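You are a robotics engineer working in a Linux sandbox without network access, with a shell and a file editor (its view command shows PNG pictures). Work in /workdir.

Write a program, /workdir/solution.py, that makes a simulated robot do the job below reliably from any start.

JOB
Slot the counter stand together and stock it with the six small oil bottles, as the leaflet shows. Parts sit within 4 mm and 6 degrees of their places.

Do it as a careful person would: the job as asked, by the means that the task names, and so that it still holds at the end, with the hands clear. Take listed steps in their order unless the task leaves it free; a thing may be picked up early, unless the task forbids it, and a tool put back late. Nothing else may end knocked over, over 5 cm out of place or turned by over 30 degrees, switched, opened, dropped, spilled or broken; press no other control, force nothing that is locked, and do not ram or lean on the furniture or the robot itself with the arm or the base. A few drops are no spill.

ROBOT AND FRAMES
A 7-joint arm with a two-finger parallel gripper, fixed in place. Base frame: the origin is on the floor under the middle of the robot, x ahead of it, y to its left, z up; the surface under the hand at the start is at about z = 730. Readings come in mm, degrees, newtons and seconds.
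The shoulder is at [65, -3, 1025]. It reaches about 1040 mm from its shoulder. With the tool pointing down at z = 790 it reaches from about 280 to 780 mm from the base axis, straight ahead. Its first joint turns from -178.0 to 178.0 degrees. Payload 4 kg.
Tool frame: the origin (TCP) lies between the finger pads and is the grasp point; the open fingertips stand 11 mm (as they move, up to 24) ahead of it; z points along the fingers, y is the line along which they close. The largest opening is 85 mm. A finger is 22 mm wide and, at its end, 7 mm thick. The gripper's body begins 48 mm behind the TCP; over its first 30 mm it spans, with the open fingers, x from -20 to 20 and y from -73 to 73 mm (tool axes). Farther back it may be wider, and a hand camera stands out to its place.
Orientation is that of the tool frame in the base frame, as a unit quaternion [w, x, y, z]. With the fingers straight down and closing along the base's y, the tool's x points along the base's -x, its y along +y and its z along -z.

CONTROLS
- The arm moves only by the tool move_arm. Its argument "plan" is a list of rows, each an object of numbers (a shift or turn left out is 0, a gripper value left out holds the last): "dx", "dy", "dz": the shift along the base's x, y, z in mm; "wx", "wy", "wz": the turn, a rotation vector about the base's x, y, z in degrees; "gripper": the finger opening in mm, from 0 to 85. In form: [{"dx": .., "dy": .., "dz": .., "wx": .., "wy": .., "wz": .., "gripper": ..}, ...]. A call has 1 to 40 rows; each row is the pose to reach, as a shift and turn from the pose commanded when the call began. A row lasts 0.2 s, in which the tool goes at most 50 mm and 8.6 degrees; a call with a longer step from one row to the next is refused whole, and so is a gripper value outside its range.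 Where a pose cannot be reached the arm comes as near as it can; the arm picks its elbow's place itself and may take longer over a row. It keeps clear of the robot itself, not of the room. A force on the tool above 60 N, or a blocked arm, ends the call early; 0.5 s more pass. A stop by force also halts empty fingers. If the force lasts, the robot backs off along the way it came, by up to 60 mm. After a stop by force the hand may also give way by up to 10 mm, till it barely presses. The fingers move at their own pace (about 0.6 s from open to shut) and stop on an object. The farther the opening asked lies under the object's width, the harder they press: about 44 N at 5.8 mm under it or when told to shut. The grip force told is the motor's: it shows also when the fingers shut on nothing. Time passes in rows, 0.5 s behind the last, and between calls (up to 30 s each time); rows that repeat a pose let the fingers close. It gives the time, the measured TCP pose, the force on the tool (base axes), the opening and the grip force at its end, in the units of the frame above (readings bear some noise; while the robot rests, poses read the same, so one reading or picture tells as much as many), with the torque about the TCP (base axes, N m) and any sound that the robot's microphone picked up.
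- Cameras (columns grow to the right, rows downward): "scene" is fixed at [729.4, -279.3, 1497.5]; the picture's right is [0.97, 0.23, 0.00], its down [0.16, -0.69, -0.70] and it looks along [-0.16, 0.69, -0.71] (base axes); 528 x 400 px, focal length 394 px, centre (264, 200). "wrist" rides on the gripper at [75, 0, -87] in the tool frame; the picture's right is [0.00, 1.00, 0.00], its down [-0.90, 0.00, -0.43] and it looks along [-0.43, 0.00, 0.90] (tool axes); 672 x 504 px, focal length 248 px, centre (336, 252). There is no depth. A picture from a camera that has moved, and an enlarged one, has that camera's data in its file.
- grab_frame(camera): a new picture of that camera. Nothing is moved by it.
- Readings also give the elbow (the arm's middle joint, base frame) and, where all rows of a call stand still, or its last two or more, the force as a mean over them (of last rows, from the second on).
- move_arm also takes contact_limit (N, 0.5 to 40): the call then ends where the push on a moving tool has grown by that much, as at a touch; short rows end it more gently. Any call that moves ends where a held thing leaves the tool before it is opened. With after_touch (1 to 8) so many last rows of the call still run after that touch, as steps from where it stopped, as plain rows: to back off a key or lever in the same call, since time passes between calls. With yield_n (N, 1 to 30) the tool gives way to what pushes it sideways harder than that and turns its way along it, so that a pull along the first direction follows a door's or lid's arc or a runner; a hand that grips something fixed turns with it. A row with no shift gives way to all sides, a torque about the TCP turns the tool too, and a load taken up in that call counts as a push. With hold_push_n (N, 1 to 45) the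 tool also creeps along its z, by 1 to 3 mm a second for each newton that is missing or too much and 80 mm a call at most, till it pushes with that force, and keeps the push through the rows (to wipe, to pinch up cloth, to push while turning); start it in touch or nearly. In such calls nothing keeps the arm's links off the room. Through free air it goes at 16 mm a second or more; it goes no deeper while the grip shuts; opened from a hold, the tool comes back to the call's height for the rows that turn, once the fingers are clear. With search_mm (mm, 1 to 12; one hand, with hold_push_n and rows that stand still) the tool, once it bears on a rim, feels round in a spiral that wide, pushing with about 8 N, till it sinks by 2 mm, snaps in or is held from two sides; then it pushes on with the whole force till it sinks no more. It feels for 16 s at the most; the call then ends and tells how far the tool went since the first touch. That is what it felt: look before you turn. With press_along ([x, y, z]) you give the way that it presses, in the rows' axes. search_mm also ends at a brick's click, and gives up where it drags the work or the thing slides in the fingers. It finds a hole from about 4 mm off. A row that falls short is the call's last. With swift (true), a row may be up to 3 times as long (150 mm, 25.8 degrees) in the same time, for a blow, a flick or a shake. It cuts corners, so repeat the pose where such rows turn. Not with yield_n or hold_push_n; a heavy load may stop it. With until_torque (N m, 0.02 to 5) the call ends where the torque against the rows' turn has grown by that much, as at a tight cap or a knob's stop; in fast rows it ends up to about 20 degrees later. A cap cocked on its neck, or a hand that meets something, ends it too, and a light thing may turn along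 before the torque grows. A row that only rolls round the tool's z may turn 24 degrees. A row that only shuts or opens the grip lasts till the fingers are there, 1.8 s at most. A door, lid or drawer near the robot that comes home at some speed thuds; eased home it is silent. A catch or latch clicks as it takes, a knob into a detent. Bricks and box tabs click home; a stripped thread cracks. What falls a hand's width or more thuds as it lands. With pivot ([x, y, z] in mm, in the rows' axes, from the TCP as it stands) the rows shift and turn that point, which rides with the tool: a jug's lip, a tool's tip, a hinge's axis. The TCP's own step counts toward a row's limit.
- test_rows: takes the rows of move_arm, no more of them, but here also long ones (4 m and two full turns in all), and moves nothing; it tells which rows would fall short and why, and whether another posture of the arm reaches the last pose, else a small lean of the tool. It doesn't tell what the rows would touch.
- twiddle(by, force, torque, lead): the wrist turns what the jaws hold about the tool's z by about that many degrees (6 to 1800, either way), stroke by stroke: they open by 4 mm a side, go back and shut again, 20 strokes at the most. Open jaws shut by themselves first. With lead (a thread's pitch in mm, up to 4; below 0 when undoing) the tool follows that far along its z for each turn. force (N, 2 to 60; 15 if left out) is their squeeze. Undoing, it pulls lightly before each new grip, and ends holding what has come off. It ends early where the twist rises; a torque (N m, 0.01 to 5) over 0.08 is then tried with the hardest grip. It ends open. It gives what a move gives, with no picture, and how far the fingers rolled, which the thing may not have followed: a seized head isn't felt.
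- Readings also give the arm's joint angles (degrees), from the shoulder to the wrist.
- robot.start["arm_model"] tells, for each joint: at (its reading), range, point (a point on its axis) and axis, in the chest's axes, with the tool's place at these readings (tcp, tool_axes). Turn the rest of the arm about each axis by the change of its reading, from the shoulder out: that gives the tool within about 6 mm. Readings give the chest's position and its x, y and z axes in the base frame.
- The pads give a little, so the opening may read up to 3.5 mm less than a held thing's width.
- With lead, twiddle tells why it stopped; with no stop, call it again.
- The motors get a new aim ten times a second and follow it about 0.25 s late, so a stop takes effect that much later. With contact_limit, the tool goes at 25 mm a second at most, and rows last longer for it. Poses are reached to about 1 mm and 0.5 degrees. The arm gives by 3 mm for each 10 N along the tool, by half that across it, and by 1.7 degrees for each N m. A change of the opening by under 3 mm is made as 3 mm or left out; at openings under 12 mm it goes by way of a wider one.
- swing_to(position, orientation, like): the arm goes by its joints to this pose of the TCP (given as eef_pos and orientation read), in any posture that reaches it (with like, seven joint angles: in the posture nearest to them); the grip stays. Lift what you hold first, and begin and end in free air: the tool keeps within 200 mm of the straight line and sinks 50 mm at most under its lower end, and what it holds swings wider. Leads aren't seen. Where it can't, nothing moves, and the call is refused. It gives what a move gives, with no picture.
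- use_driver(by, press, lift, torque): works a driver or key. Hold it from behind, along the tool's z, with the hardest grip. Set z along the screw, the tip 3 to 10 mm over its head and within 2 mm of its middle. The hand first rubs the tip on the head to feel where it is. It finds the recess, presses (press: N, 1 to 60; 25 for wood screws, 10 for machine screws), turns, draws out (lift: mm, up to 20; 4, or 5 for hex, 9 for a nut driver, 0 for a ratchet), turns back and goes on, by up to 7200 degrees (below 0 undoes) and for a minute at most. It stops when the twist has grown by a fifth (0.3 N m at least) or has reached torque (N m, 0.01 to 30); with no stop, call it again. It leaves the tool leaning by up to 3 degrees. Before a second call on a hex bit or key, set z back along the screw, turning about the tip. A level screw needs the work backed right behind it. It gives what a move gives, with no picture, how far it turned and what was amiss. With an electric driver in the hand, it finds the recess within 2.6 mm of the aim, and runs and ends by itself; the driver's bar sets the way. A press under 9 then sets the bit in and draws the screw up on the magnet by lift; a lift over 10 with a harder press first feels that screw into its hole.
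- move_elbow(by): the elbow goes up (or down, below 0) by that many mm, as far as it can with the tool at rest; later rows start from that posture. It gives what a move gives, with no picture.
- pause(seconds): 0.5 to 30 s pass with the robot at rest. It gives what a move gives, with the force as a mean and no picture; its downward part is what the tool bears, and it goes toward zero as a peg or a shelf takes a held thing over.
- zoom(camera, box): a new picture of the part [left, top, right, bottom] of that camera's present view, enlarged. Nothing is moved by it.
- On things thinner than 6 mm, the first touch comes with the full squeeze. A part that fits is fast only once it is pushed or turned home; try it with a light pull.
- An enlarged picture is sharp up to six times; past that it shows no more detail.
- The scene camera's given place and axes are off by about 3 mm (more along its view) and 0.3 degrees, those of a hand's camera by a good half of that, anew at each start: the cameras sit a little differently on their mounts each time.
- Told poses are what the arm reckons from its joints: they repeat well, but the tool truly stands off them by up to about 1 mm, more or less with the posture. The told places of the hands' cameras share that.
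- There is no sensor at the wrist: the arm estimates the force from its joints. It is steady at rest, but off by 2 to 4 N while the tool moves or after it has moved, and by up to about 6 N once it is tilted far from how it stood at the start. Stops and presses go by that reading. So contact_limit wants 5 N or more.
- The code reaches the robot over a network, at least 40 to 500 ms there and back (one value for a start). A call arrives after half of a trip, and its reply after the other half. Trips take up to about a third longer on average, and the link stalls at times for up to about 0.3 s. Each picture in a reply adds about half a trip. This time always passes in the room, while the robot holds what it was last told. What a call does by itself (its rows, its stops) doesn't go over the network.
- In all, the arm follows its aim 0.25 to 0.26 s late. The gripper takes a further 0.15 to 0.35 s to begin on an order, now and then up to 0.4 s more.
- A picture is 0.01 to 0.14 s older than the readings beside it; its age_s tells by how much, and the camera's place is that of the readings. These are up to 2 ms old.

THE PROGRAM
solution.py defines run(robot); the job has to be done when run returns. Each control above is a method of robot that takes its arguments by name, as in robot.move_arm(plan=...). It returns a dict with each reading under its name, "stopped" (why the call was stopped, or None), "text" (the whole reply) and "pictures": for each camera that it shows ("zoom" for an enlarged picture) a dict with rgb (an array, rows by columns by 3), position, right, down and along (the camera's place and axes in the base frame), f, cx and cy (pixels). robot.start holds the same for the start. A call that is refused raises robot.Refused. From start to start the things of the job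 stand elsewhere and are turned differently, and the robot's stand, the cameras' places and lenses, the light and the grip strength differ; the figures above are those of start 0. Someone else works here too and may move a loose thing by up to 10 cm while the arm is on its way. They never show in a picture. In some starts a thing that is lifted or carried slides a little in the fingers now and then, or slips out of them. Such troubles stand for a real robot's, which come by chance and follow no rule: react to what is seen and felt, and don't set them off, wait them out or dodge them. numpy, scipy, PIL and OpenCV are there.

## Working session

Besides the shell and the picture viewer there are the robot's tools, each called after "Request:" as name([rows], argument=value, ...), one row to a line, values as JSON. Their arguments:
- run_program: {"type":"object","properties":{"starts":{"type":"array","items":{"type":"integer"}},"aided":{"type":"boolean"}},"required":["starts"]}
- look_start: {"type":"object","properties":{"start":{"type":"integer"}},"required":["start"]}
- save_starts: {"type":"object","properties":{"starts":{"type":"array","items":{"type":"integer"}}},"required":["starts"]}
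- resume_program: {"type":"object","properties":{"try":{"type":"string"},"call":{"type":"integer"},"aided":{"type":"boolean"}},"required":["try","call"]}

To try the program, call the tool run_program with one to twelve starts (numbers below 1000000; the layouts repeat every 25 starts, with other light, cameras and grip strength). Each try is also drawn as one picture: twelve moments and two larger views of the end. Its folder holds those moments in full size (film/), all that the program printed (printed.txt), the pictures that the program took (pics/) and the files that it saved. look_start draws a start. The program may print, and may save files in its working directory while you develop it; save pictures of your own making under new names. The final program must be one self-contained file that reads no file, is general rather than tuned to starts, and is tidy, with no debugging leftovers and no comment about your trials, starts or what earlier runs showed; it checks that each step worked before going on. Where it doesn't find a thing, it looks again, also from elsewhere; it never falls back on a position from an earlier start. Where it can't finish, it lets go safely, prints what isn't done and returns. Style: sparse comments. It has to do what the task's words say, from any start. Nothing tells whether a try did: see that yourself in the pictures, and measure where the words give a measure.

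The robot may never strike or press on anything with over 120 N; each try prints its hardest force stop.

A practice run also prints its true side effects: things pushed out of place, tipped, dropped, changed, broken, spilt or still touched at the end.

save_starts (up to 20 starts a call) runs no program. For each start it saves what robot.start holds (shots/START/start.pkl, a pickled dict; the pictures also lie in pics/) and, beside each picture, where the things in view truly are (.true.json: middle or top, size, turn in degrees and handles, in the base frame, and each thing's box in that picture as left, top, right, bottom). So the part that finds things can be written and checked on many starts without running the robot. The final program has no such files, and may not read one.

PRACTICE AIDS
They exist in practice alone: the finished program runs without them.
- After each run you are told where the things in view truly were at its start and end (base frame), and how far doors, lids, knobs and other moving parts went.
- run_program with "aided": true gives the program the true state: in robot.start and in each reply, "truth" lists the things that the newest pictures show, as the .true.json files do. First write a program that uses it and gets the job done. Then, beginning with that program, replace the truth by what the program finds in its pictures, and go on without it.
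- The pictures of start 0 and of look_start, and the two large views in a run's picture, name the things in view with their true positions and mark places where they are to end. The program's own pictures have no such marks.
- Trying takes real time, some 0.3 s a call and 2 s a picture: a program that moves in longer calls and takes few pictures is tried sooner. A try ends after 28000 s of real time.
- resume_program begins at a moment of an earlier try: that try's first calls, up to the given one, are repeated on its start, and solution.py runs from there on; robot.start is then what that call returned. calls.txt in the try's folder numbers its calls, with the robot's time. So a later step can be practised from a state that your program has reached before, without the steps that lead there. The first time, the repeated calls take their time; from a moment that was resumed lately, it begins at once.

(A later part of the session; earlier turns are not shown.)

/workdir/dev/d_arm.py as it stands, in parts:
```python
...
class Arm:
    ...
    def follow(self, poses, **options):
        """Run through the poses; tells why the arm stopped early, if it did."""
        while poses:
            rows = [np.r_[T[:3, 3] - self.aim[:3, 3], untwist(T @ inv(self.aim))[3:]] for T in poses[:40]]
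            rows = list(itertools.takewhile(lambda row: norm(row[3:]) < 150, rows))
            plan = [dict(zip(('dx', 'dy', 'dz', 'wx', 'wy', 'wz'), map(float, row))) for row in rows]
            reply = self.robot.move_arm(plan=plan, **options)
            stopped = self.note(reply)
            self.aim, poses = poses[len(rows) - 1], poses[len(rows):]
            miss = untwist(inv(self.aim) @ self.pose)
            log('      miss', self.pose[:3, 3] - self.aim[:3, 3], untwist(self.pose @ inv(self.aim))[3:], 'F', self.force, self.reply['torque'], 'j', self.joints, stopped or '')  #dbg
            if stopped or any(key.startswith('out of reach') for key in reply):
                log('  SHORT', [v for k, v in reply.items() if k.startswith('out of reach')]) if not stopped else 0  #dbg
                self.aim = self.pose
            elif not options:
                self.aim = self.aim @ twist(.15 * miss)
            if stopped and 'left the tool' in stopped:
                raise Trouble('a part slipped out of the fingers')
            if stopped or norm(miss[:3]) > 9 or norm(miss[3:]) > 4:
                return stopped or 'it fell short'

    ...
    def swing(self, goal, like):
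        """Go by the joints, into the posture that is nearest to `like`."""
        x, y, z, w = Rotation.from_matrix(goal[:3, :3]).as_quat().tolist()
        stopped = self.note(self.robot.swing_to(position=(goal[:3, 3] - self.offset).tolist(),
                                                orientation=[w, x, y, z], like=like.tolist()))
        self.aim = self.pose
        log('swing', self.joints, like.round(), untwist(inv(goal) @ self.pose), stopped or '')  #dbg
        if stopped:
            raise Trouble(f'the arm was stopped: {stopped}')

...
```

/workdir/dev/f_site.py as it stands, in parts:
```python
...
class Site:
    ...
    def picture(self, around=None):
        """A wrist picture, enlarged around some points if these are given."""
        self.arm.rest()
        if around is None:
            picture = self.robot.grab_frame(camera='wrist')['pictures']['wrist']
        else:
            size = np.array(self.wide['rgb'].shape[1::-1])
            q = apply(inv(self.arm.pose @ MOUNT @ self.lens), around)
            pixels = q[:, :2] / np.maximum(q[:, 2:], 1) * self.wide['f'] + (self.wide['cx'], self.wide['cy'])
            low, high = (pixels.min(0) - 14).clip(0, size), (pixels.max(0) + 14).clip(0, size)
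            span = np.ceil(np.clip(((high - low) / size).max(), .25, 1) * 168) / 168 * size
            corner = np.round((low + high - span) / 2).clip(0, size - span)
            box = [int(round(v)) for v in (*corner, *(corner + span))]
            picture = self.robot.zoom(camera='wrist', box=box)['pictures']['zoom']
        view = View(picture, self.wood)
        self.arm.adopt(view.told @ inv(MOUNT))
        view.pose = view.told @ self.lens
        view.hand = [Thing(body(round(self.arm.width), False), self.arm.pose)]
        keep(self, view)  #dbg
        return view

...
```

Request:
run_program(starts=[115,116,117,118,119,120])

```text
start 115: the program ran to its end; ended at 1309 s after 528 calls; force stops 0; side effects: none; picture: runs/053_start115/film.png
truly, at the start (base frame, mm): stand foot middle [543.0, 353.0, 740.0], turned 45.0 degrees; side panel middle [407.0, 440.0, 845.0], turned -40.0 degrees; side panel middle [631.0, 202.0, 845.0], turned -10.0 degrees; cross brace middle [375.0, 467.0, 760.0], turned 50.0 degrees; yellow price rail middle [343.0, 494.0, 756.0], turned 50.0 degrees; green price rail middle [714.0, 188.0, 756.0], turned 80.0 degrees; sign board middle [672.0, 195.0, 769.0], turned 80.0 degrees; bottle shelf middle [267.0, 294.0, 736.0], turned -38.0 degrees; small palm oil bottle middle [225.0, 483.0, 788.0], turned 2.0 degrees; small palm oil bottle middle [200.0, 598.0, 788.0], turned -155.0 degrees; small palm oil bottle middle [310.0, 559.0, 788.0], turned -69.0 degrees; bottle shelf middle [476.0, 141.0, 736.0], turned -46.0 degrees; small coconut oil bottle middle [600.0, -18.0, 788.0], turned -101.0 degrees; small coconut oil bottle middle [677.0, 36.0, 788.0], turned 127.0 degrees; small coconut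 oil bottle middle [782.0, 107.0, 788.0], turned -35.0 degrees; board holder middle [375.0, 467.0, 742.0], turned -40.0 degrees
truly, at the end (base frame, mm): stand foot middle [544.0, 353.0, 740.0], turned 45.0 degrees; side panel middle [611.0, 420.0, 841.0], turned -135.0 degrees; side panel middle [477.0, 286.0, 841.0], turned -135.0 degrees; cross brace middle [572.0, 325.0, 786.0], turned 45.0 degrees; yellow price rail middle [488.0, 408.0, 796.0], turned 45.0 degrees; green price rail middle [544.0, 353.0, 838.0], turned 45.0 degrees; sign board middle [599.0, 298.0, 946.0], turned 45.0 degrees; bottle shelf middle [571.0, 325.0, 812.0], turned -135.0 degrees; small palm oil bottle middle [516.0, 381.0, 828.0], turned -43.0 degrees; small palm oil bottle middle [476.0, 340.0, 828.0], turned 131.0 degrees; small palm oil bottle middle [556.0, 421.0, 828.0], turned -99.0 degrees; bottle shelf middle [516.0, 380.0, 770.0], turned 45.0 degrees; small coconut oil bottle middle [531.0, 285.0, 870.0], turned 4.0 degrees; small coconut oil bottle middle [571.0, 326.0, 870.0], turned 157.0 degrees; small coconut oil bottle middle [611.0, 366.0, 870.0], turned -5.0 degrees; board holder middle [375.0, 467.0, 742.0], turned -40.0 degrees

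start 116: the program ran to its end; ended at 1347 s after 587 calls; force stops 0; side effects: none; picture: runs/053_start116/film.png
truly, at the start (base frame, mm): stand foot middle [527.0, 269.0, 740.0], turned -45.0 degrees; side panel middle [323.0, 402.0, 845.0], turned -41.0 degrees; side panel middle [629.0, 105.0, 845.0], turned -43.0 degrees; cross brace middle [291.0, 430.0, 760.0], turned 49.0 degrees; yellow price rail middle [260.0, 457.0, 756.0], turned 49.0 degrees; green price rail middle [691.0, 48.0, 756.0], turned 47.0 degrees; sign board middle [660.0, 76.0, 769.0], turned 47.0 degrees; bottle shelf middle [274.0, 200.0, 736.0], turned -42.0 degrees; small palm oil bottle middle [122.0, 471.0, 788.0], turned -13.0 degrees; small palm oil bottle middle [176.0, 327.0, 788.0], turned 128.0 degrees; small palm oil bottle middle [246.0, 534.0, 788.0], turned 142.0 degrees; bottle shelf middle [478.0, 28.0, 736.0], turned -41.0 degrees; small coconut oil bottle middle [700.0, -64.0, 788.0], turned 160.0 degrees; small coconut oil bottle middle [736.0, 258.0, 788.0], turned 79.0 degrees; small coconut oil bottle middle [621.0, -101.0, 788.0], turned -101.0 degrees; board holder middle [660.0, 76.0, 742.0], turned -43.0 degrees
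truly, at the end (base frame, mm): stand foot middle [524.0, 269.0, 740.0], turned -45.0 degrees; side panel middle [457.0, 336.0, 841.0], turned -45.0 degrees; side panel middle [592.0, 202.0, 841.0], turned -45.0 degrees; cross brace middle [552.0, 296.0, 786.0], turned -45.0 degrees; yellow price rail middle [469.0, 214.0, 796.0], turned -45.0 degrees; green price rail middle [524.0, 269.0, 838.0], turned -45.0 degrees; sign board middle [580.0, 323.0, 947.0], turned -45.0 degrees; bottle shelf middle [552.0, 296.0, 812.0], turned -45.0 degrees; small palm oil bottle middle [537.0, 200.0, 828.0], turned -118.0 degrees; small palm oil bottle middle [457.0, 281.0, 828.0], turned 83.0 degrees; small palm oil bottle middle [497.0, 241.0, 828.0], turned 67.0 degrees; bottle shelf middle [497.0, 241.0, 770.0], turned -45.0 degrees; small coconut oil bottle middle [552.0, 295.0, 870.0], turned 160.0 degrees; small coconut oil bottle middle [512.0, 336.0, 870.0], turned 79.0 degrees; small coconut oil bottle middle [592.0, 254.0, 870.0], turned -71.0 degrees; board holder middle [659.0, 77.0, 742.0], turned -43.0 degrees

start 117: the program ran to its end; ended at 1124 s after 571 calls; force stops 0; side effects: none; picture: runs/053_start117/film.png
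truly, at the start (base frame, mm): stand foot middle [474.0, 312.0, 740.0], turned -141.0 degrees; side panel middle [337.0, 416.0, 845.0], turned -61.0 degrees; side panel middle [587.0, 210.0, 845.0], turned -54.0 degrees; cross brace middle [317.0, 452.0, 760.0], turned 29.0 degrees; yellow price rail middle [296.0, 489.0, 756.0], turned 29.0 degrees; green price rail middle [637.0, 142.0, 756.0], turned 36.0 degrees; sign board middle [612.0, 176.0, 769.0], turned 36.0 degrees; bottle shelf middle [221.0, 267.0, 736.0], turned -51.0 degrees; small palm oil bottle middle [137.0, 433.0, 788.0], turned -75.0 degrees; small palm oil bottle middle [333.0, 641.0, 788.0], turned -32.0 degrees; small palm oil bottle middle [174.0, 594.0, 788.0], turned 129.0 degrees; bottle shelf middle [441.0, 61.0, 736.0], turned -50.0 degrees; small coconut oil bottle middle [613.0, -44.0, 788.0], turned -31.0 degrees; small coconut oil bottle middle [766.0, 307.0, 788.0], turned 51.0 degrees; small coconut oil bottle middle [783.0, 90.0, 788.0], turned 41.0 degrees; pan rest middle [28.0, 551.0, 807.0], turned -135.0 degrees
truly, at the end (base frame, mm): stand foot middle [474.0, 312.0, 740.0], turned -141.0 degrees; side panel middle [547.0, 372.0, 841.0], turned -141.0 degrees; side panel middle [400.0, 252.0, 841.0], turned -141.0 degrees; cross brace middle [499.0, 282.0, 786.0], turned 39.0 degrees; yellow price rail middle [424.0, 372.0, 796.0], turned 39.0 degrees; green price rail middle [474.0, 312.0, 838.0], turned 39.0 degrees; sign board middle [523.0, 252.0, 946.0], turned 39.0 degrees; bottle shelf middle [449.0, 342.0, 770.0], turned -141.0 degrees; small palm oil bottle middle [448.0, 342.0, 828.0], turned -150.0 degrees; small palm oil bottle middle [494.0, 379.0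, 828.0], turned -68.0 degrees; small palm oil bottle middle [405.0, 306.0, 828.0], turned 63.0 degrees; bottle shelf middle [499.0, 282.0, 812.0], turned 39.0 degrees; small coconut oil bottle middle [455.0, 247.0, 870.0], turned 68.0 degrees; small coconut oil bottle middle [543.0, 318.0, 870.0], turned 61.0 degrees; small coconut oil bottle middle [499.0, 282.0, 870.0], turned 77.0 degrees; board holder middle [317.0, 452.0, 742.0], turned -61.0 degrees

start 118: the program ran to its end; ended at 1494 s after 811 calls; force stops 0; side effects: none; picture: runs/053_start118/film.png
truly, at the start (base frame, mm): stand foot middle [624.0, 443.0, 740.0], turned -52.0 degrees; side panel middle [465.0, 540.0, 845.0], turned -41.0 degrees; side panel middle [682.0, 246.0, 845.0], turned -45.0 degrees; cross brace middle [434.0, 568.0, 760.0], turned 49.0 degrees; yellow price rail middle [402.0, 595.0, 756.0], turned 49.0 degrees; green price rail middle [741.0, 187.0, 756.0], turned 45.0 degrees; sign board middle [711.0, 216.0, 769.0], turned 45.0 degrees; bottle shelf middle [358.0, 361.0, 736.0], turned -36.0 degrees; small palm oil bottle middle [459.0, 390.0, 788.0], turned 159.0 degrees; small palm oil bottle middle [303.0, 628.0, 788.0], turned 81.0 degrees; small palm oil bottle middle [196.0, 602.0, 788.0], turned -70.0 degrees; bottle shelf middle [544.0, 156.0, 736.0], turned -44.0 degrees; small coconut oil bottle middle [689.0, 27.0, 788.0], turned -36.0 degrees; small coconut oil bottle middle [755.0, 108.0, 788.0], turned 47.0 degrees; small coconut oil bottle middle [854.0, 200.0, 788.0], turned -123.0 degrees
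truly, at the end (base frame, mm): stand foot middle [512.0, 358.0, 740.0], turned -52.0 degrees; side panel middle [454.0, 432.0, 842.0], turned -52.0 degrees; side panel middle [571.0, 283.0, 841.0], turned -52.0 degrees; cross brace middle [543.0, 382.0, 786.0], turned -52.0 degrees; yellow price rail middle [450.0, 310.0, 797.0], turned 128.0 degrees; green price rail middle [513.0, 357.0, 842.0], turned 128.0 degrees; sign board middle [574.0, 405.0, 947.0], turned 128.0 degrees; bottle shelf middle [481.0, 334.0, 770.0], turned -52.0 degrees; small palm oil bottle middle [446.0, 378.0, 828.0], turned 158.0 degrees; small palm oil bottle middle [480.0, 334.0, 828.0], turned 45.0 degrees; small palm oil bottle middle [516.0, 289.0, 828.0], turned -137.0 degrees; bottle shelf middle [543.0, 382.0, 812.0], turned -52.0 degrees; small coconut oil bottle middle [576.0, 337.0, 870.0], turned -34.0 degrees; small coconut oil bottle middle [507.0, 427.0, 870.0], turned 70.0 degrees; small coconut oil bottle middle [542.0, 381.0, 870.0], turned -100.0 degrees; board holder middle [711.0, 217.0, 742.0], turned -45.0 degrees
Looking again: a part slipped out of the fingers
Looking again: the green bottle is not where it was
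Not done: 1 x green rail not in place

start 119: the program ran to its end; ended at 1376 s after 583 calls; force stops 0; side effects: none; picture: runs/053_start119/film.png
truly, at the start (base frame, mm): stand foot middle [492.0, 322.0, 740.0], turned -35.0 degrees; side panel middle [337.0, 433.0, 845.0], turned -53.0 degrees; side panel middle [578.0, 145.0, 845.0], turned -51.0 degrees; cross brace middle [312.0, 467.0, 760.0], turned 37.0 degrees; yellow price rail middle [287.0, 500.0, 756.0], turned 37.0 degrees; green price rail middle [631.0, 79.0, 756.0], turned 39.0 degrees; sign board middle [604.0, 112.0, 769.0], turned 39.0 degrees; bottle shelf middle [244.0, 294.0, 736.0], turned -50.0 degrees; small palm oil bottle middle [98.0, 363.0, 788.0], turned 42.0 degrees; small palm oil bottle middle [126.0, 456.0, 788.0], turned 29.0 degrees; small palm oil bottle middle [313.0, 656.0, 788.0], turned 93.0 degrees; bottle shelf middle [399.0, 86.0, 736.0], turned -40.0 degrees; small coconut oil bottle middle [558.0, -67.0, 788.0], turned 177.0 degrees; small coconut oil bottle middle [754.0, 115.0, 788.0], turned 80.0 degrees; small coconut oil bottle middle [701.0, 7.0, 788.0], turned 177.0 degrees; board holder middle [604.0, 112.0, 742.0], turned -51.0 degrees
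truly, at the end (base frame, mm): stand foot middle [491.0, 320.0, 740.0], turned -35.0 degrees; side panel middle [413.0, 375.0, 841.0], turned -35.0 degrees; side panel middle [568.0, 266.0, 841.0], turned -35.0 degrees; cross brace middle [513.0, 352.0, 787.0], turned -35.0 degrees; yellow price rail middle [445.0, 257.0, 796.0], turned -35.0 degrees; green price rail middle [490.0, 321.0, 839.0], turned -35.0 degrees; sign board middle [536.0, 384.0, 947.0], turned -35.0 degrees; bottle shelf middle [513.0, 352.0, 812.0], turned 145.0 degrees; small palm oil bottle middle [468.0, 289.0, 828.0], turned -52.0 degrees; small palm oil bottle middle [422.0, 321.0, 828.0], turned -21.0 degrees; small palm oil bottle middle [514.0, 256.0, 828.0], turned 28.0 degrees; bottle shelf middle [468.0, 289.0, 770.0], turned -35.0 degrees; small coconut oil bottle middle [560.0, 319.0, 870.0], turned -142.0 degrees; small coconut oil bottle middle [467.0, 385.0, 870.0], turned 120.0 degrees; small coconut oil bottle middle [514.0, 352.0, 870.0], turned -172.0 degrees; board holder middle [604.0, 112.0, 742.0], turned -51.0 degrees
Looking again: the shelf was not gripped

start 120: the program ran to its end; ended at 1276 s after 543 calls; force stops 0; side effects: none; picture: runs/053_start120/film.png
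truly, at the start (base frame, mm): stand foot middle [549.0, 295.0, 740.0], turned -34.0 degrees; side panel middle [352.0, 363.0, 845.0], turned -45.0 degrees; side panel middle [634.0, 115.0, 845.0], turned -52.0 degrees; cross brace middle [322.0, 393.0, 760.0], turned 45.0 degrees; yellow price rail middle [293.0, 423.0, 756.0], turned 45.0 degrees; green price rail middle [686.0, 49.0, 756.0], turned 38.0 degrees; sign board middle [660.0, 82.0, 769.0], turned 38.0 degrees; bottle shelf middle [278.0, 210.0, 736.0], turned -40.0 degrees; small palm oil bottle middle [160.0, 436.0, 788.0], turned -36.0 degrees; small palm oil bottle middle [450.0, 516.0, 788.0], turned 21.0 degrees; small palm oil bottle middle [370.0, 235.0, 788.0], turned 87.0 degrees; bottle shelf middle [467.0, 20.0, 736.0], turned -44.0 degrees; small coconut oil bottle middle [786.0, 172.0, 788.0], turned -153.0 degrees; small coconut oil bottle middle [619.0, -122.0, 788.0], turned 59.0 degrees; small coconut oil bottle middle [678.0, -47.0, 788.0], turned 59.0 degrees; board holder middle [660.0, 82.0, 742.0], turned -52.0 degrees
truly, at the end (base frame, mm): stand foot middle [549.0, 295.0, 740.0], turned -34.0 degrees; side panel middle [470.0, 348.0, 841.0], turned -34.0 degrees; side panel middle [628.0, 242.0, 841.0], turned -34.0 degrees; cross brace middle [571.0, 328.0, 787.0], turned -34.0 degrees; yellow price rail middle [506.0, 230.0, 797.0], turned -34.0 degrees; green price rail middle [549.0, 295.0, 839.0], turned -34.0 degrees; sign board middle [593.0, 360.0, 947.0], turned -34.0 degrees; bottle shelf middle [571.0, 327.0, 812.0], turned -34.0 degrees; small palm oil bottle middle [575.0, 231.0, 828.0], turned -130.0 degrees; small palm oil bottle middle [528.0, 263.0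, 828.0], turned -28.0 degrees; small palm oil bottle middle [480.0, 294.0, 828.0], turned 98.0 degrees; bottle shelf middle [528.0, 263.0, 770.0], turned -34.0 degrees; small coconut oil bottle middle [523.0, 359.0, 870.0], turned -112.0 degrees; small coconut oil bottle middle [619.0, 296.0, 870.0], turned 100.0 degrees; small coconut oil bottle middle [571.0, 328.0, 870.0], turned 70.0 degrees; board holder middle [660.0, 82.0, 742.0], turned -52.0 degrees
```

```bash
cd /workdir; ls runs/053_start118; ls runs/053_start118/pics | wc -l; ls runs/053_start118/pics | tr '\n' ' ' | cut -c1-4000; echo; cat runs/053_start118/printed.txt; awk '{printf "%s:%s:%s ", $1, $2, $4}' runs/053_start118/calls.txt | sed 's/move_arm/m/g; s/pause/p/g; s/swing_to/SWING/g; s/grab_frame/G/g; s/zoom/Z/g' | tr ' ' '\n' | grep -v ':m$\|:p$' | tr '\n' ' '
```

```text
calls.txt
film
film.png
pics
printed.txt
solution.py
332
000_scene.json 000_scene.png 000_wrist.json 000_wrist.png 008_wrist.json 008_wrist.png 012_wrist.json 012_wrist.png 017_zoom.json 017_zoom.png 021_zoom.json 021_zoom.png 025_zoom.json 025_zoom.png 028_zoom.json 028_zoom.png 032_zoom.json 032_zoom.png 036_wrist.json 036_wrist.png 040_wrist.json 040_wrist.png 043_wrist.json 043_wrist.png 047_wrist.json 047_wrist.png 051_wrist.json 051_wrist.png 061_wrist.json 061_wrist.png 070_wrist.json 070_wrist.png 073_wrist.json 073_wrist.png 077_wrist.json 077_wrist.png 080_wrist.json 080_wrist.png 084_wrist.json 084_wrist.png 088_zoom.json 088_zoom.png 097_zoom.json 097_zoom.png 102_zoom.json 102_zoom.png 103_zoom.json 103_zoom.png 109_zoom.json 109_zoom.png 110_zoom.json 110_zoom.png 111_wrist.json 111_wrist.png 123_zoom.json 123_zoom.png 132_zoom.json 132_zoom.png 136_zoom.json 136_zoom.png 137_zoom.json 137_zoom.png 144_zoom.json 144_zoom.png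 145_zoom.json 145_zoom.png 146_wrist.json 146_wrist.png 157_zoom.json 157_zoom.png 166_zoom.json 166_zoom.png 170_zoom.json 170_zoom.png 171_zoom.json 171_zoom.png 178_zoom.json 178_zoom.png 179_zoom.json 179_zoom.png 180_wrist.json 180_wrist.png 200_zoom.json 200_zoom.png 208_wrist.json 208_wrist.png 216_zoom.json 216_zoom.png 221_wrist.json 221_wrist.png 232_zoom.json 232_zoom.png 241_zoom.json 241_zoom.png 245_zoom.json 245_zoom.png 250_zoom.json 250_zoom.png 263_zoom.json 263_zoom.png 268_zoom.json 268_zoom.png 269_zoom.json 269_zoom.png 275_zoom.json 275_zoom.png 276_zoom.json 276_zoom.png 277_wrist.json 277_wrist.png 290_zoom.json 290_zoom.png 298_wrist.json 298_wrist.png 312_zoom.json 312_zoom.png 317_wrist.json 317_wrist.png 328_zoom.json 328_zoom.png 337_zoom.json 337_zoom.png 341_zoom.json 341_zoom.png 342_zoom.json 342_zoom.png 348_zoom.json 348_zoom.png 349_zoom.json 349_zoom.png 350_wrist.json 350_wrist.png 363_zoom.json 363_zoom.png 371_wrist.json 371_wrist.png 386_zoom.json 386_zoom.png 390_wrist.json 390_wrist.png 401_zoom.json 401_zoom.png 409_zoom.json 409_zoom.png 413_zoom.json 413_zoom.png 414_zoom.json 414_zoom.png 421_zoom.json 421_zoom.png 422_zoom.json 422_zoom.png 423_wrist.json 423_wrist.png 435_zoom.json 435_zoom.png 444_zoom.json 444_zoom.png 448_zoom.json 448_zoom.png 449_zoom.json 449_zoom.png 455_zoom.json 455_zoom.png 456_zoom.json 456_zoom.png 457_wrist.json 457_wrist.png 470_zoom.json 470_zoom.png 478_zoom.json 478_zoom.png 483_zoom.json 483_zoom.png 489_zoom.json 489_zoom.png 490_wrist.json 490_wrist.png 499_zoom.json 499_zoom.png 508_zoom.json 508_zoom.png 512_zoom.json 512_zoom.png 518_zoom.json 518_zoom.png 519_wrist.json 519_wrist.png 528_zoom.json 528_zoom.png 537_zoom.json 537_zoom.png 541_zoom.json 541_zoom.png 547_zoom.json 547_zoom.png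 548_wrist.json 548_wrist.png 557_zoom.json 557_zoom.png 566_zoom.json 566_zoom.png 570_zoom.json 570_zoom.png 576_zoom.json 576_zoom.png 577_wrist.json 577_wrist.png 586_zoom.json 586_zoom.png 595_zoom.json 595_zoom.png 599_zoom.json 599_zoom.png 605_zoom.json 605_zoom.png 606_wrist.json 606_wrist.png 615_zoom.json 615_zoom.png 623_zoom.json 623_zoom.png 628_zoom.json 628_zoom.png 634_zoom.json 634_zoom.png 635_wrist.json 635_wrist.png 644_zoom.json 644_zoom.png 651_wrist.json 651_wrist.png 667_zoom.json 667_zoom.png 670_zoom.json 670_zoom.png 678_zoom.json 678_zoom.png 682_zoom.json 682_zoom.png 683_zoom.json 683_zoom.png 693_wrist.json 693_wrist.png 696_wrist.json 696_wrist.png 699_wrist.json 699_wrist.png 702_wrist.json 702_wrist.png 706_wrist.json 706_wrist.png 709_zoom.json 709_zoom.png 712_zoom.json 712_zoom.png 715_zoom.json 715_zoom.png 723_zoom.json 723_zoom.png 729_wrist.json 729_wrist.png 732_wrist.json 732_wrist.png 735_wrist.json 735_wrist.png 738_wrist.json 738_wrist.png 741_wrist.json 741_wrist.png 744_wrist.json 744_wrist.png 747_wrist.json 747_wrist.png 751_wrist.json 751_wrist.png 754_wrist.json 754_wrist.png 757_zoom.json 757_zoom.png 760_zoom.json 760_zoom.png 763_zoom.json 763_zoom.png 766_zoom.json 766_zoom.png 769_zoom.json 769_zoom.png 772_zoom.json 

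Looking again: a part slipped out of the fingers
Looking again: the green bottle is not where it was
Not done: 1 x green rail not in place
3:10.4:SWING 6:17.0:G 9:22.5:G 13:30.9:Z 16:35.8:Z 19:40.0:Z 22:44.4:Z 25:49.3:Z 28:55.5:G 31:59.5:G 34:63.9:G 37:68.5:G 40:72.5:G 43:105.3:SWING 48:119.0:G 54:138.4:G 57:142.5:G 60:147.0:G 63:151.5:G 66:155.6:G 69:190.4:Z 72:197.1:SWING 77:206.9:Z 81:212.9:Z 82:213.0:Z 88:220.1:Z 89:220.2:Z 90:220.5:G 100:242.6:Z 103:248.4:SWING 108:258.3:Z 112:264.1:Z 113:264.3:Z 119:271.2:Z 120:271.3:Z 121:271.6:G 131:293.6:Z 134:299.4:SWING 139:310.7:Z 143:315.6:Z 144:315.7:Z 150:328.6:Z 151:328.8:Z 152:329.0:G 170:373.1:Z 173:379.3:SWING 177:384.1:G 185:397.4:Z 189:402.9:G 200:418.7:Z 203:424.9:SWING 208:434.4:Z 212:438.6:Z 217:446.4:Z 224:459.9:SWING 229:470.8:Z 233:475.8:Z 234:475.9:Z 240:486.3:Z 241:486.4:Z 242:486.7:G 254:524.1:Z 257:530.5:SWING 261:535.3:G 275:555.8:Z 279:561.3:G 290:577.2:Z 293:583.2:SWING 298:594.5:Z 302:599.6:Z 303:599.7:Z 309:612.3:Z 310:612.5:Z 311:612.7:G 323:650.1:Z 326:656.6:SWING 330:661.4:G 345:682.7:Z 349:688.2:G 359:702.7:Z 362:708.8:SWING 367:720.7:Z 371:725.1:Z 372:725.3:Z 378:734.6:Z 379:734.7:Z 380:734.9:G 392:770.3:Z 395:776.8:SWING 400:788.2:Z 404:792.7:Z 405:792.8:Z 411:801.2:Z 412:801.4:Z 413:801.6:G 425:836.5:Z 428:842.9:SWING 433:853.9:Z 437:858.1:Z 443:868.8:Z 444:869.0:G 453:887.6:Z 456:894.1:SWING 461:905.7:Z 465:909.9:Z 471:922.6:Z 472:922.8:G 481:941.5:Z 484:948.0:SWING 489:959.0:Z 493:963.2:Z 499:975.5:Z 500:975.7:G 509:994.7:Z 512:1001.2:SWING 517:1011.5:Z 521:1015.7:Z 527:1024.7:Z 528:1024.9:G 537:1043.7:Z 540:1050.2:SWING 545:1061.6:Z 549:1065.8:Z 555:1078.4:Z 556:1078.6:G 565:1097.0:Z 568:1103.6:SWING 573:1115.1:Z 577:1119.5:Z 583:1132.4:Z 584:1132.6:G 593:1151.3:Z 596:1157.8:SWING 600:1162.6:G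 615:1184.8:Z 618:1187.6:Z 621:1193.9:SWING 626:1204.7:Z 630:1210.4:Z 631:1210.5:Z 638:1221.7:SWING 641:1225.3:G 644:1229.5:G 647:1234.2:G 650:1238.8:G 653:1242.9:G 656:1248.9:Z 659:1251.9:Z 662:1255.0:Z 665:1261.5:SWING 670:1267.7:Z 673:1271.8:SWING 676:1276.3:G 679:1280.3:G 682:1284.8:G 685:1289.5:G 688:1293.6:G 691:1299.4:G 694:1304.3:G 697:1309.2:G 700:1314.1:G 703:1326.3:Z 706:1330.2:Z 709:1334.0:Z 712:1337.7:Z 715:1344.3:Z 718:1347.3:Z 721:1350.4:Z 724:1356.8:SWING 728:1362.1:Z 731:1365.9:Z 734:1369.8:Z 737:1373.4:Z 740:1380.1:SWING 745:1386.3:Z 749:1390.6:Z 758:1405.8:Z 761:1412.3:SWING 766:1423.1:Z 770:1428.8:Z 771:1428.9:Z 777:1438.3:Z 778:1438.4:Z 779:1438.7:G 793:1475.7:Z 796:1478.6:Z 799:1481.5:Z 802:1484.4:Z 805:1488.1:Z 808:1491.2:Z 811:1494.3:Z 
```

View /workdir/runs/053_start118/film.png

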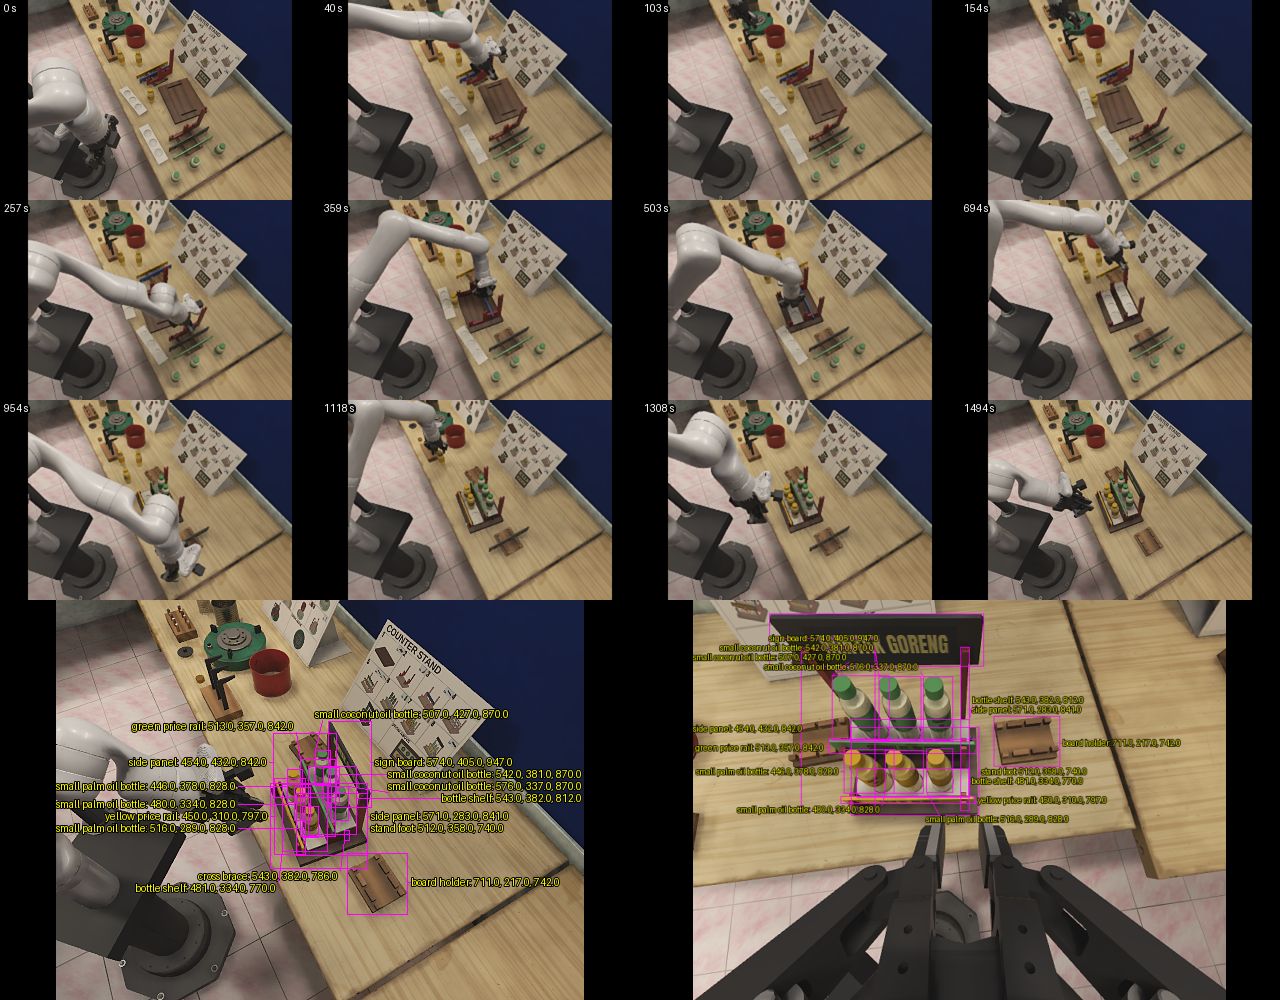

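```bash
cd /workdir && ls runs/053_start118/pics | grep png | tail -32 | tr '\n' ' '; python - <<'E'
from PIL import Image, ImageDraw
import glob
d='/workdir/runs/053_start118/pics/'
ids=[435,470,499,586,615,644,651,667,670,678,682,683]
W,H=448,336
m=Image.new('RGB',(W*4,H*3))
for k,i in enumerate(ids):
    f=glob.glob(d+'%03d_*.png'%i)[0]
    im=Image.open(f).convert('RGB').resize((W,H)); ImageDraw.Draw(im).text((4,4),str(i),fill='yellow')
    m.paste(im,(k%4*W,k//4*H))
m.save('/tmp/m.png')
E
```

```text
741_wrist.png 744_wrist.png 747_wrist.png 751_wrist.png 754_wrist.png 757_zoom.png 760_zoom.png 763_zoom.png 766_zoom.png 769_zoom.png 772_zoom.png 775_zoom.png 782_zoom.png 785_zoom.png 788_zoom.png 791_zoom.png 800_zoom.png 804_zoom.png 813_zoom.png 821_zoom.png 825_zoom.png 826_zoom.png 832_zoom.png 833_zoom.png 834_wrist.png 849_zoom.png 852_zoom.png 855_zoom.png 858_zoom.png 861_zoom.png 864_zoom.png 867_zoom.png 
```

View /tmp/m.png

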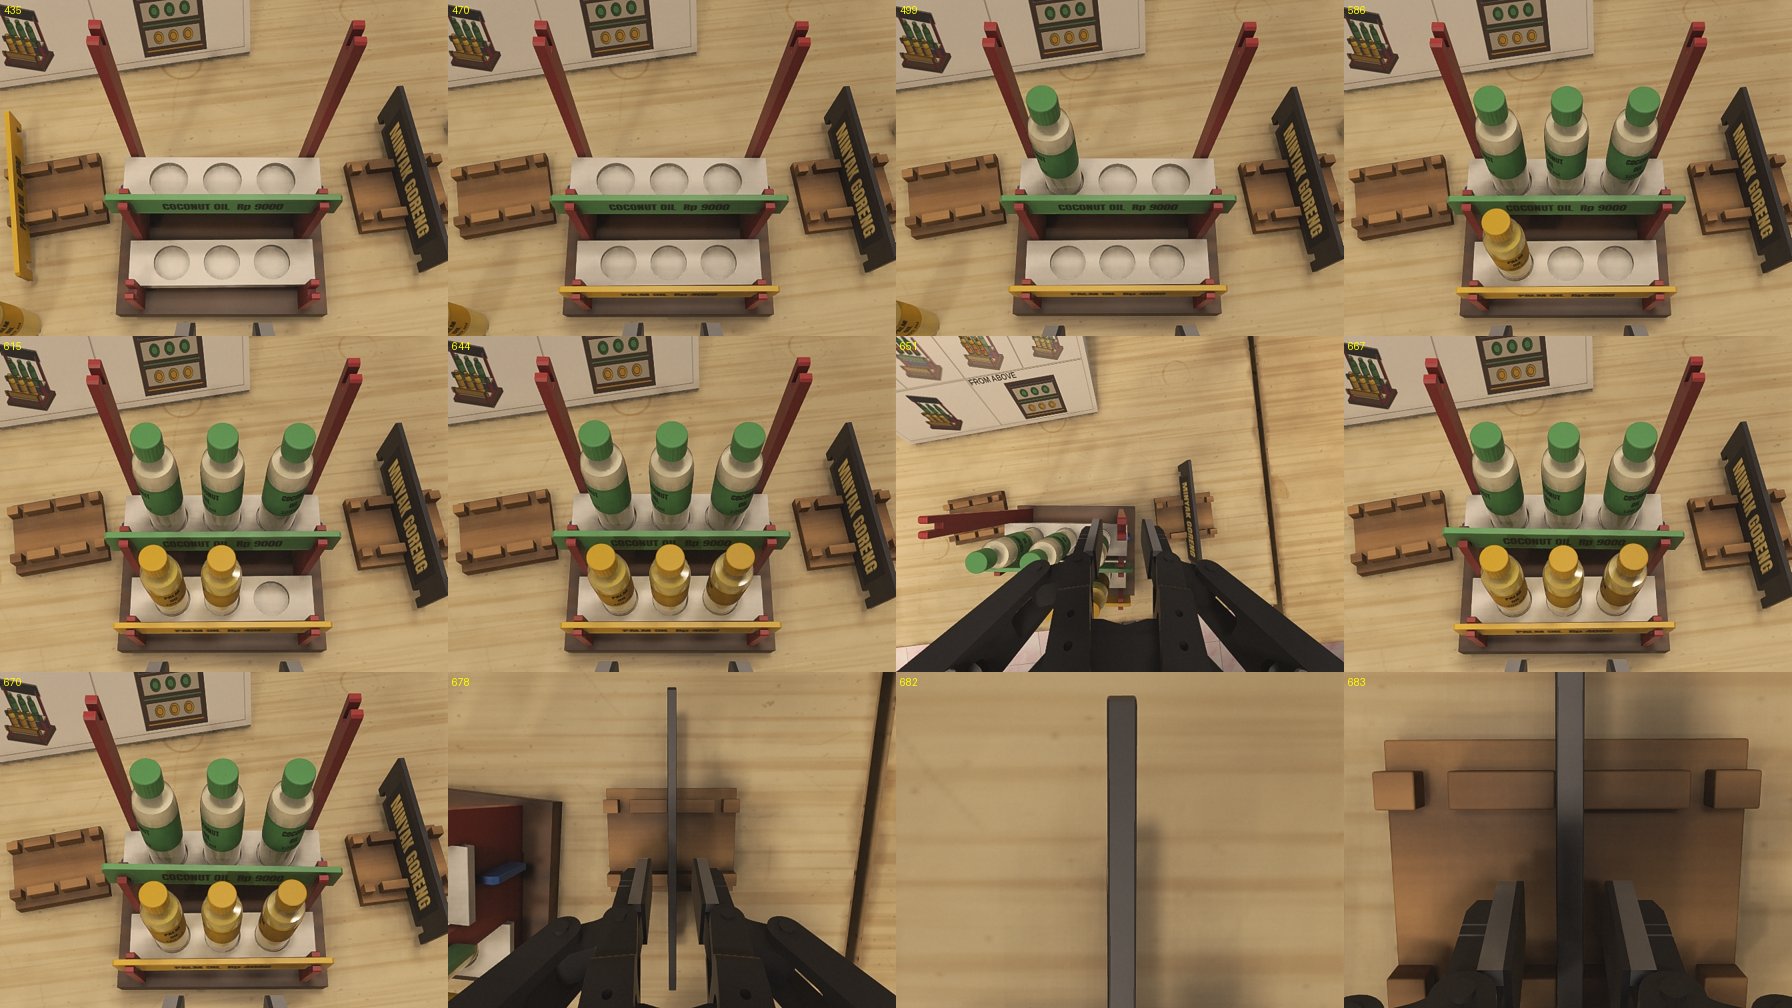

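```bash
cd /workdir && python - <<'E'
from PIL import Image, ImageDraw
import glob
d='/workdir/runs/053_start118/pics/'
ids=[693,709,712,715,723,766,775,782,800,804,813,849,852,858,861,867]
W,H=448,336
m=Image.new('RGB',(W*4,H*4))
for k,i in enumerate(ids):
    f=glob.glob(d+'%03d_*.png'%i)[0]
    im=Image.open(f).convert('RGB').resize((W,H)); ImageDraw.Draw(im).text((4,4),str(i),fill='yellow')
    m.paste(im,(k%4*W,k//4*H))
m.save('/tmp/m.png')
E
sed -n 1,135p dev/e_plan.py
```

```text
# ---------------------------------------------------------------- the plan

class Seat:
    """A part's place in the stand (x along the shelves, y to the back), and the heights where it enters a gap."""

    def __init__(self, shape, x, y, z, entries, yaw=0., dodge=0.):
        self.shape, self.entries, self.dodge = shape, entries, dodge
        self.depth, self.ledge = max(entries), min(entries)
        self.pose = frame(x, y, FOOT_HEIGHT - TAB + z, yaw)

    def way_down(self, z, bottom, radius):
        """Offsets along a narrow helix, which is slow at the entries, so that no edge sticks on a rim."""
        offsets = []
        while z > bottom:
            z = max(bottom, z - (.2 if any(-5.5 < z - entry < 2 for entry in self.entries) else 1.))
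            angle, r = len(offsets) * np.pi / 4, radius * min(1., (z - bottom) / 1.5)
            offsets.append((r * np.cos(angle), r * np.sin(angle), z))
        return offsets


FORK = (26, 14, 12)
STEPS = [*(Seat(PANEL, x, 0, 0, (TAB,), yaw=90) for x in (-SPAN, SPAN)),
         Seat(BRACE, 0, 39, 29, (45, 27, 18)),
         Seat(SHELF, 0, -39, 26, (38, 6), dodge=8), Seat(SHELF, 0, 39, 68, (38, 6), dodge=8),
         Seat(GREEN_RAIL, 0, 0, 86, FORK), Seat(YELLOW_RAIL, 0, -78, 44, FORK),
         *(Seat(GREEN_BOTTLE, x, 39, 74, (6,)) for x in POCKETS),
         *(Seat(YELLOW_BOTTLE, x, -39, 32, (6,)) for x in POCKETS),
         Seat(SIGN, 0, 78, 181, FORK)]
LEFT, RIGHT = PANELS = STEPS[:2]
RAILS = STEPS[5:7]
KIT = (PANEL, *BOARDS, SHELF, GREEN_BOTTLE, YELLOW_BOTTLE)
RACK_SLOTS = {PANEL: 42., BRACE: 0., SIGN: 0., GREEN_RAIL: -42., YELLOW_RAIL: -42.}


def hold(x, tips, lean, width):
    """The tool over x, leaning toward +x, with the lowest corner of its fingers at the height `tips`."""
    a = np.radians(lean)
    return tool_at(x, 0, tips + fingertip(width) * np.cos(a) + 11 * abs(np.sin(a)), 0, lean)


class Grip:
    """A way to hold a part: the tool's pose and its way off in the part's frame, and how little it is liked.

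    Only a firm grip is true enough for a seat; the others serve to set a fallen part upright.
    """

    def __init__(self, cost, tool, width, opening, away, firm=False):
        self.cost, self.tool, self.firm = cost, tool, firm
        self.width, self.opening, self.away = width, opening, np.array(away, float)

    def rolled(self):
        return Grip(self.cost + .5, self.tool @ frame(yaw=180), self.width, self.opening, self.away)


def flat_grips(x, z, half, sides, width, leans):
    """Grips on the edges of a part that lies on a face, with the fingertips just over the table."""
    ways = []
    for face, side, lean in itertools.product((1, -1), sides, leans):
        table, a = twist((x, face * half, z, face * 90, 0, 0)) @ frame(yaw=side), np.radians(lean)
        tool = table @ hold((11 * np.cos(a) - fingertip(width) * np.sin(a)) * (lean > 0), .5, lean, width)
        ways.append(Grip(2 + abs(lean - 30) / 15 + abs(x) / 80, tool, width, width + 20, (0, -face * 45, 0)))
    return ways


@functools.lru_cache(None)
def grips(shape):
    """The ways to hold a part, best first."""
    top = shape.high[2]
    if shape is PANEL:
        ways = [Grip(abs(lean - 26) / 8, hold(2, 55, lean, 9), 9, 30, (0, 0, 70), True) for lean in (26, 34)]
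        for x, z in ((0, 97), (78, 110), (78, 160)):
            ways += flat_grips(x, z, 4.5, (90, 270), 22, (0, 22, 30, 38))
    elif shape is SHELF:
        ways = [Grip(abs(lean - 6) / 6 + abs(x) / 15, hold(x, 2, lean, 54), 54, 70, (0, 0, 50), not x)
                for lean in (-6, 0, 6) for x in (0, -60, 60)]
        for x, lean, side in itertools.product((0, -45, 45, -80, 80), (0, 20, 35, 48), (0, 180)):
            cost, turn = 2 + lean / 20 + abs(x) / 40, frame(x, yaw=side)
            ways.append(Grip(cost, turn @ hold(0, 2 if lean else 6, lean, 54), 54, 66, (0, 0, 50)))
            turn = turn @ twist((0, 0, 6, 90, 0, 0))
            ways.append(Grip(cost + 1, turn @ hold(0, 10, lean, 12), 12, 30, apply(turn, (0, 0, 45)) - turn[:3, 3]))
    elif shape.rounds:
        ways = [Grip(abs(lean - 15) / 10, hold(-16 * np.sin(np.radians(lean)), 100, lean, 2 * CAP), 2 * CAP, 42,
                     (0, 0, 35) if lean < 50 else (-42, 0, 0), lean < 50)
                for lean in (5, 15, 25, 33, 40, 46, 55, 65, 78, 90)]
        ways += [Grip(5 + abs(lean - 60) / 30, tool_at(0, 0, 55, 0, lean) @ frame(z=-14), 38.4, 54, (-45, 0, 0))
                 for lean in (45, 60, 75, 90, 105, 120, 135)]
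    else:
        ways = [Grip(abs(lean - 16) / 8 + (25 - cover) / 6 + abs(x) / 10,
                     hold(x - .25 * lean, max(6, top - cover), lean, 6), 6, 22, (0, 0, top + 10), lean < 30)
                for lean in (16, 24, 35, 45, 54) for cover in (25, 18, 13) for x in (0, -25, 25, -50, 50)]
        for x in (0, -55, 55):
            ways += flat_grips(x, top / 2, 3, (0, 180), top, (0, 22, 30, 38))[:8]
    ways += [grip.rolled() for grip in ways if not grip.firm]
    ways = [grip for grip in ways if grip.firm or gap(body(grip.opening), grip.tool, shape, np.eye(4)) > 2]
    return sorted(ways, key=lambda grip: grip.cost)


def firm_grips(shape):
    return [grip for grip in grips(shape) if grip.firm]


POST_GRIPS = [Grip(abs(lean - 25) / 10 + abs(cant),
                   twist((78, 0, 196, cant, 0, 0)) @ hold(-16 * np.sin(np.radians(lean)), -8, lean, 9),
                   9, 30, (0, 0, 40), True) for lean in (15, 25, 35, 45, 55) for cant in (0, -3, 3, -5, 5)]
RAIL_PRESSES = [Grip(abs(cant) / 12, twist((0, y, 28, 0, cant, 0)) @ frame(yaw=90) @ hold(0, 0, 0, 0), 0, 0, (0, 0, 60))
                for y in (-6, 6) for cant in (0, -12, 12, -24, 24)]


def drags(thing):
    """Ways to draw a lying part along with shut fingers, each with the bearings that it may go in.

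    They press on its top; a bottle, which rolls, is also raked from behind.
    """
    shape, pose, ways = thing.shape, thing.pose, []
    spot = apply(pose, (25, 0, 55) if shape is PANEL else shape.middle)
    top = max(z for z in range(60) if box_distance(apply(inv(pose), [spot + (0, 0, z)]), shape.boxes) <= 0)
    axis = yaw_of(pose @ frame(pitch=90))
    for side, lean in itertools.product(range(0, 360, 30), (0, 20, 35, 48)):
        a, level = np.radians(lean), inv(pose) @ frame(*spot, axis + side)
        corner = (11 * np.cos(a) - fingertip(0) * np.sin(a)) * (lean > 0)
        away = pose[2, :3] * 40
        ways.append((Grip(0, level @ hold(corner, top, lean, 0), 0, 0, away),
                     axis + np.arange(0, 360, 180 if shape.rounds else 20), 12))
        if shape.rounds and side % 180 == 90:
            ways.append((Grip(0, level @ hold(corner + (24 if lean else 35), .36 * lean - 8, lean, 0), 0, 0, away),
                         [axis + side + 180], 0))
    return ways


def turns(shape):
    """Turns about the upright that leave a part looking the same."""
    return [frame(yaw=yaw) for yaw in range(0, 360, 15 if shape.rounds else 360 if shape is PANEL else 180)]
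```

View /tmp/m.png

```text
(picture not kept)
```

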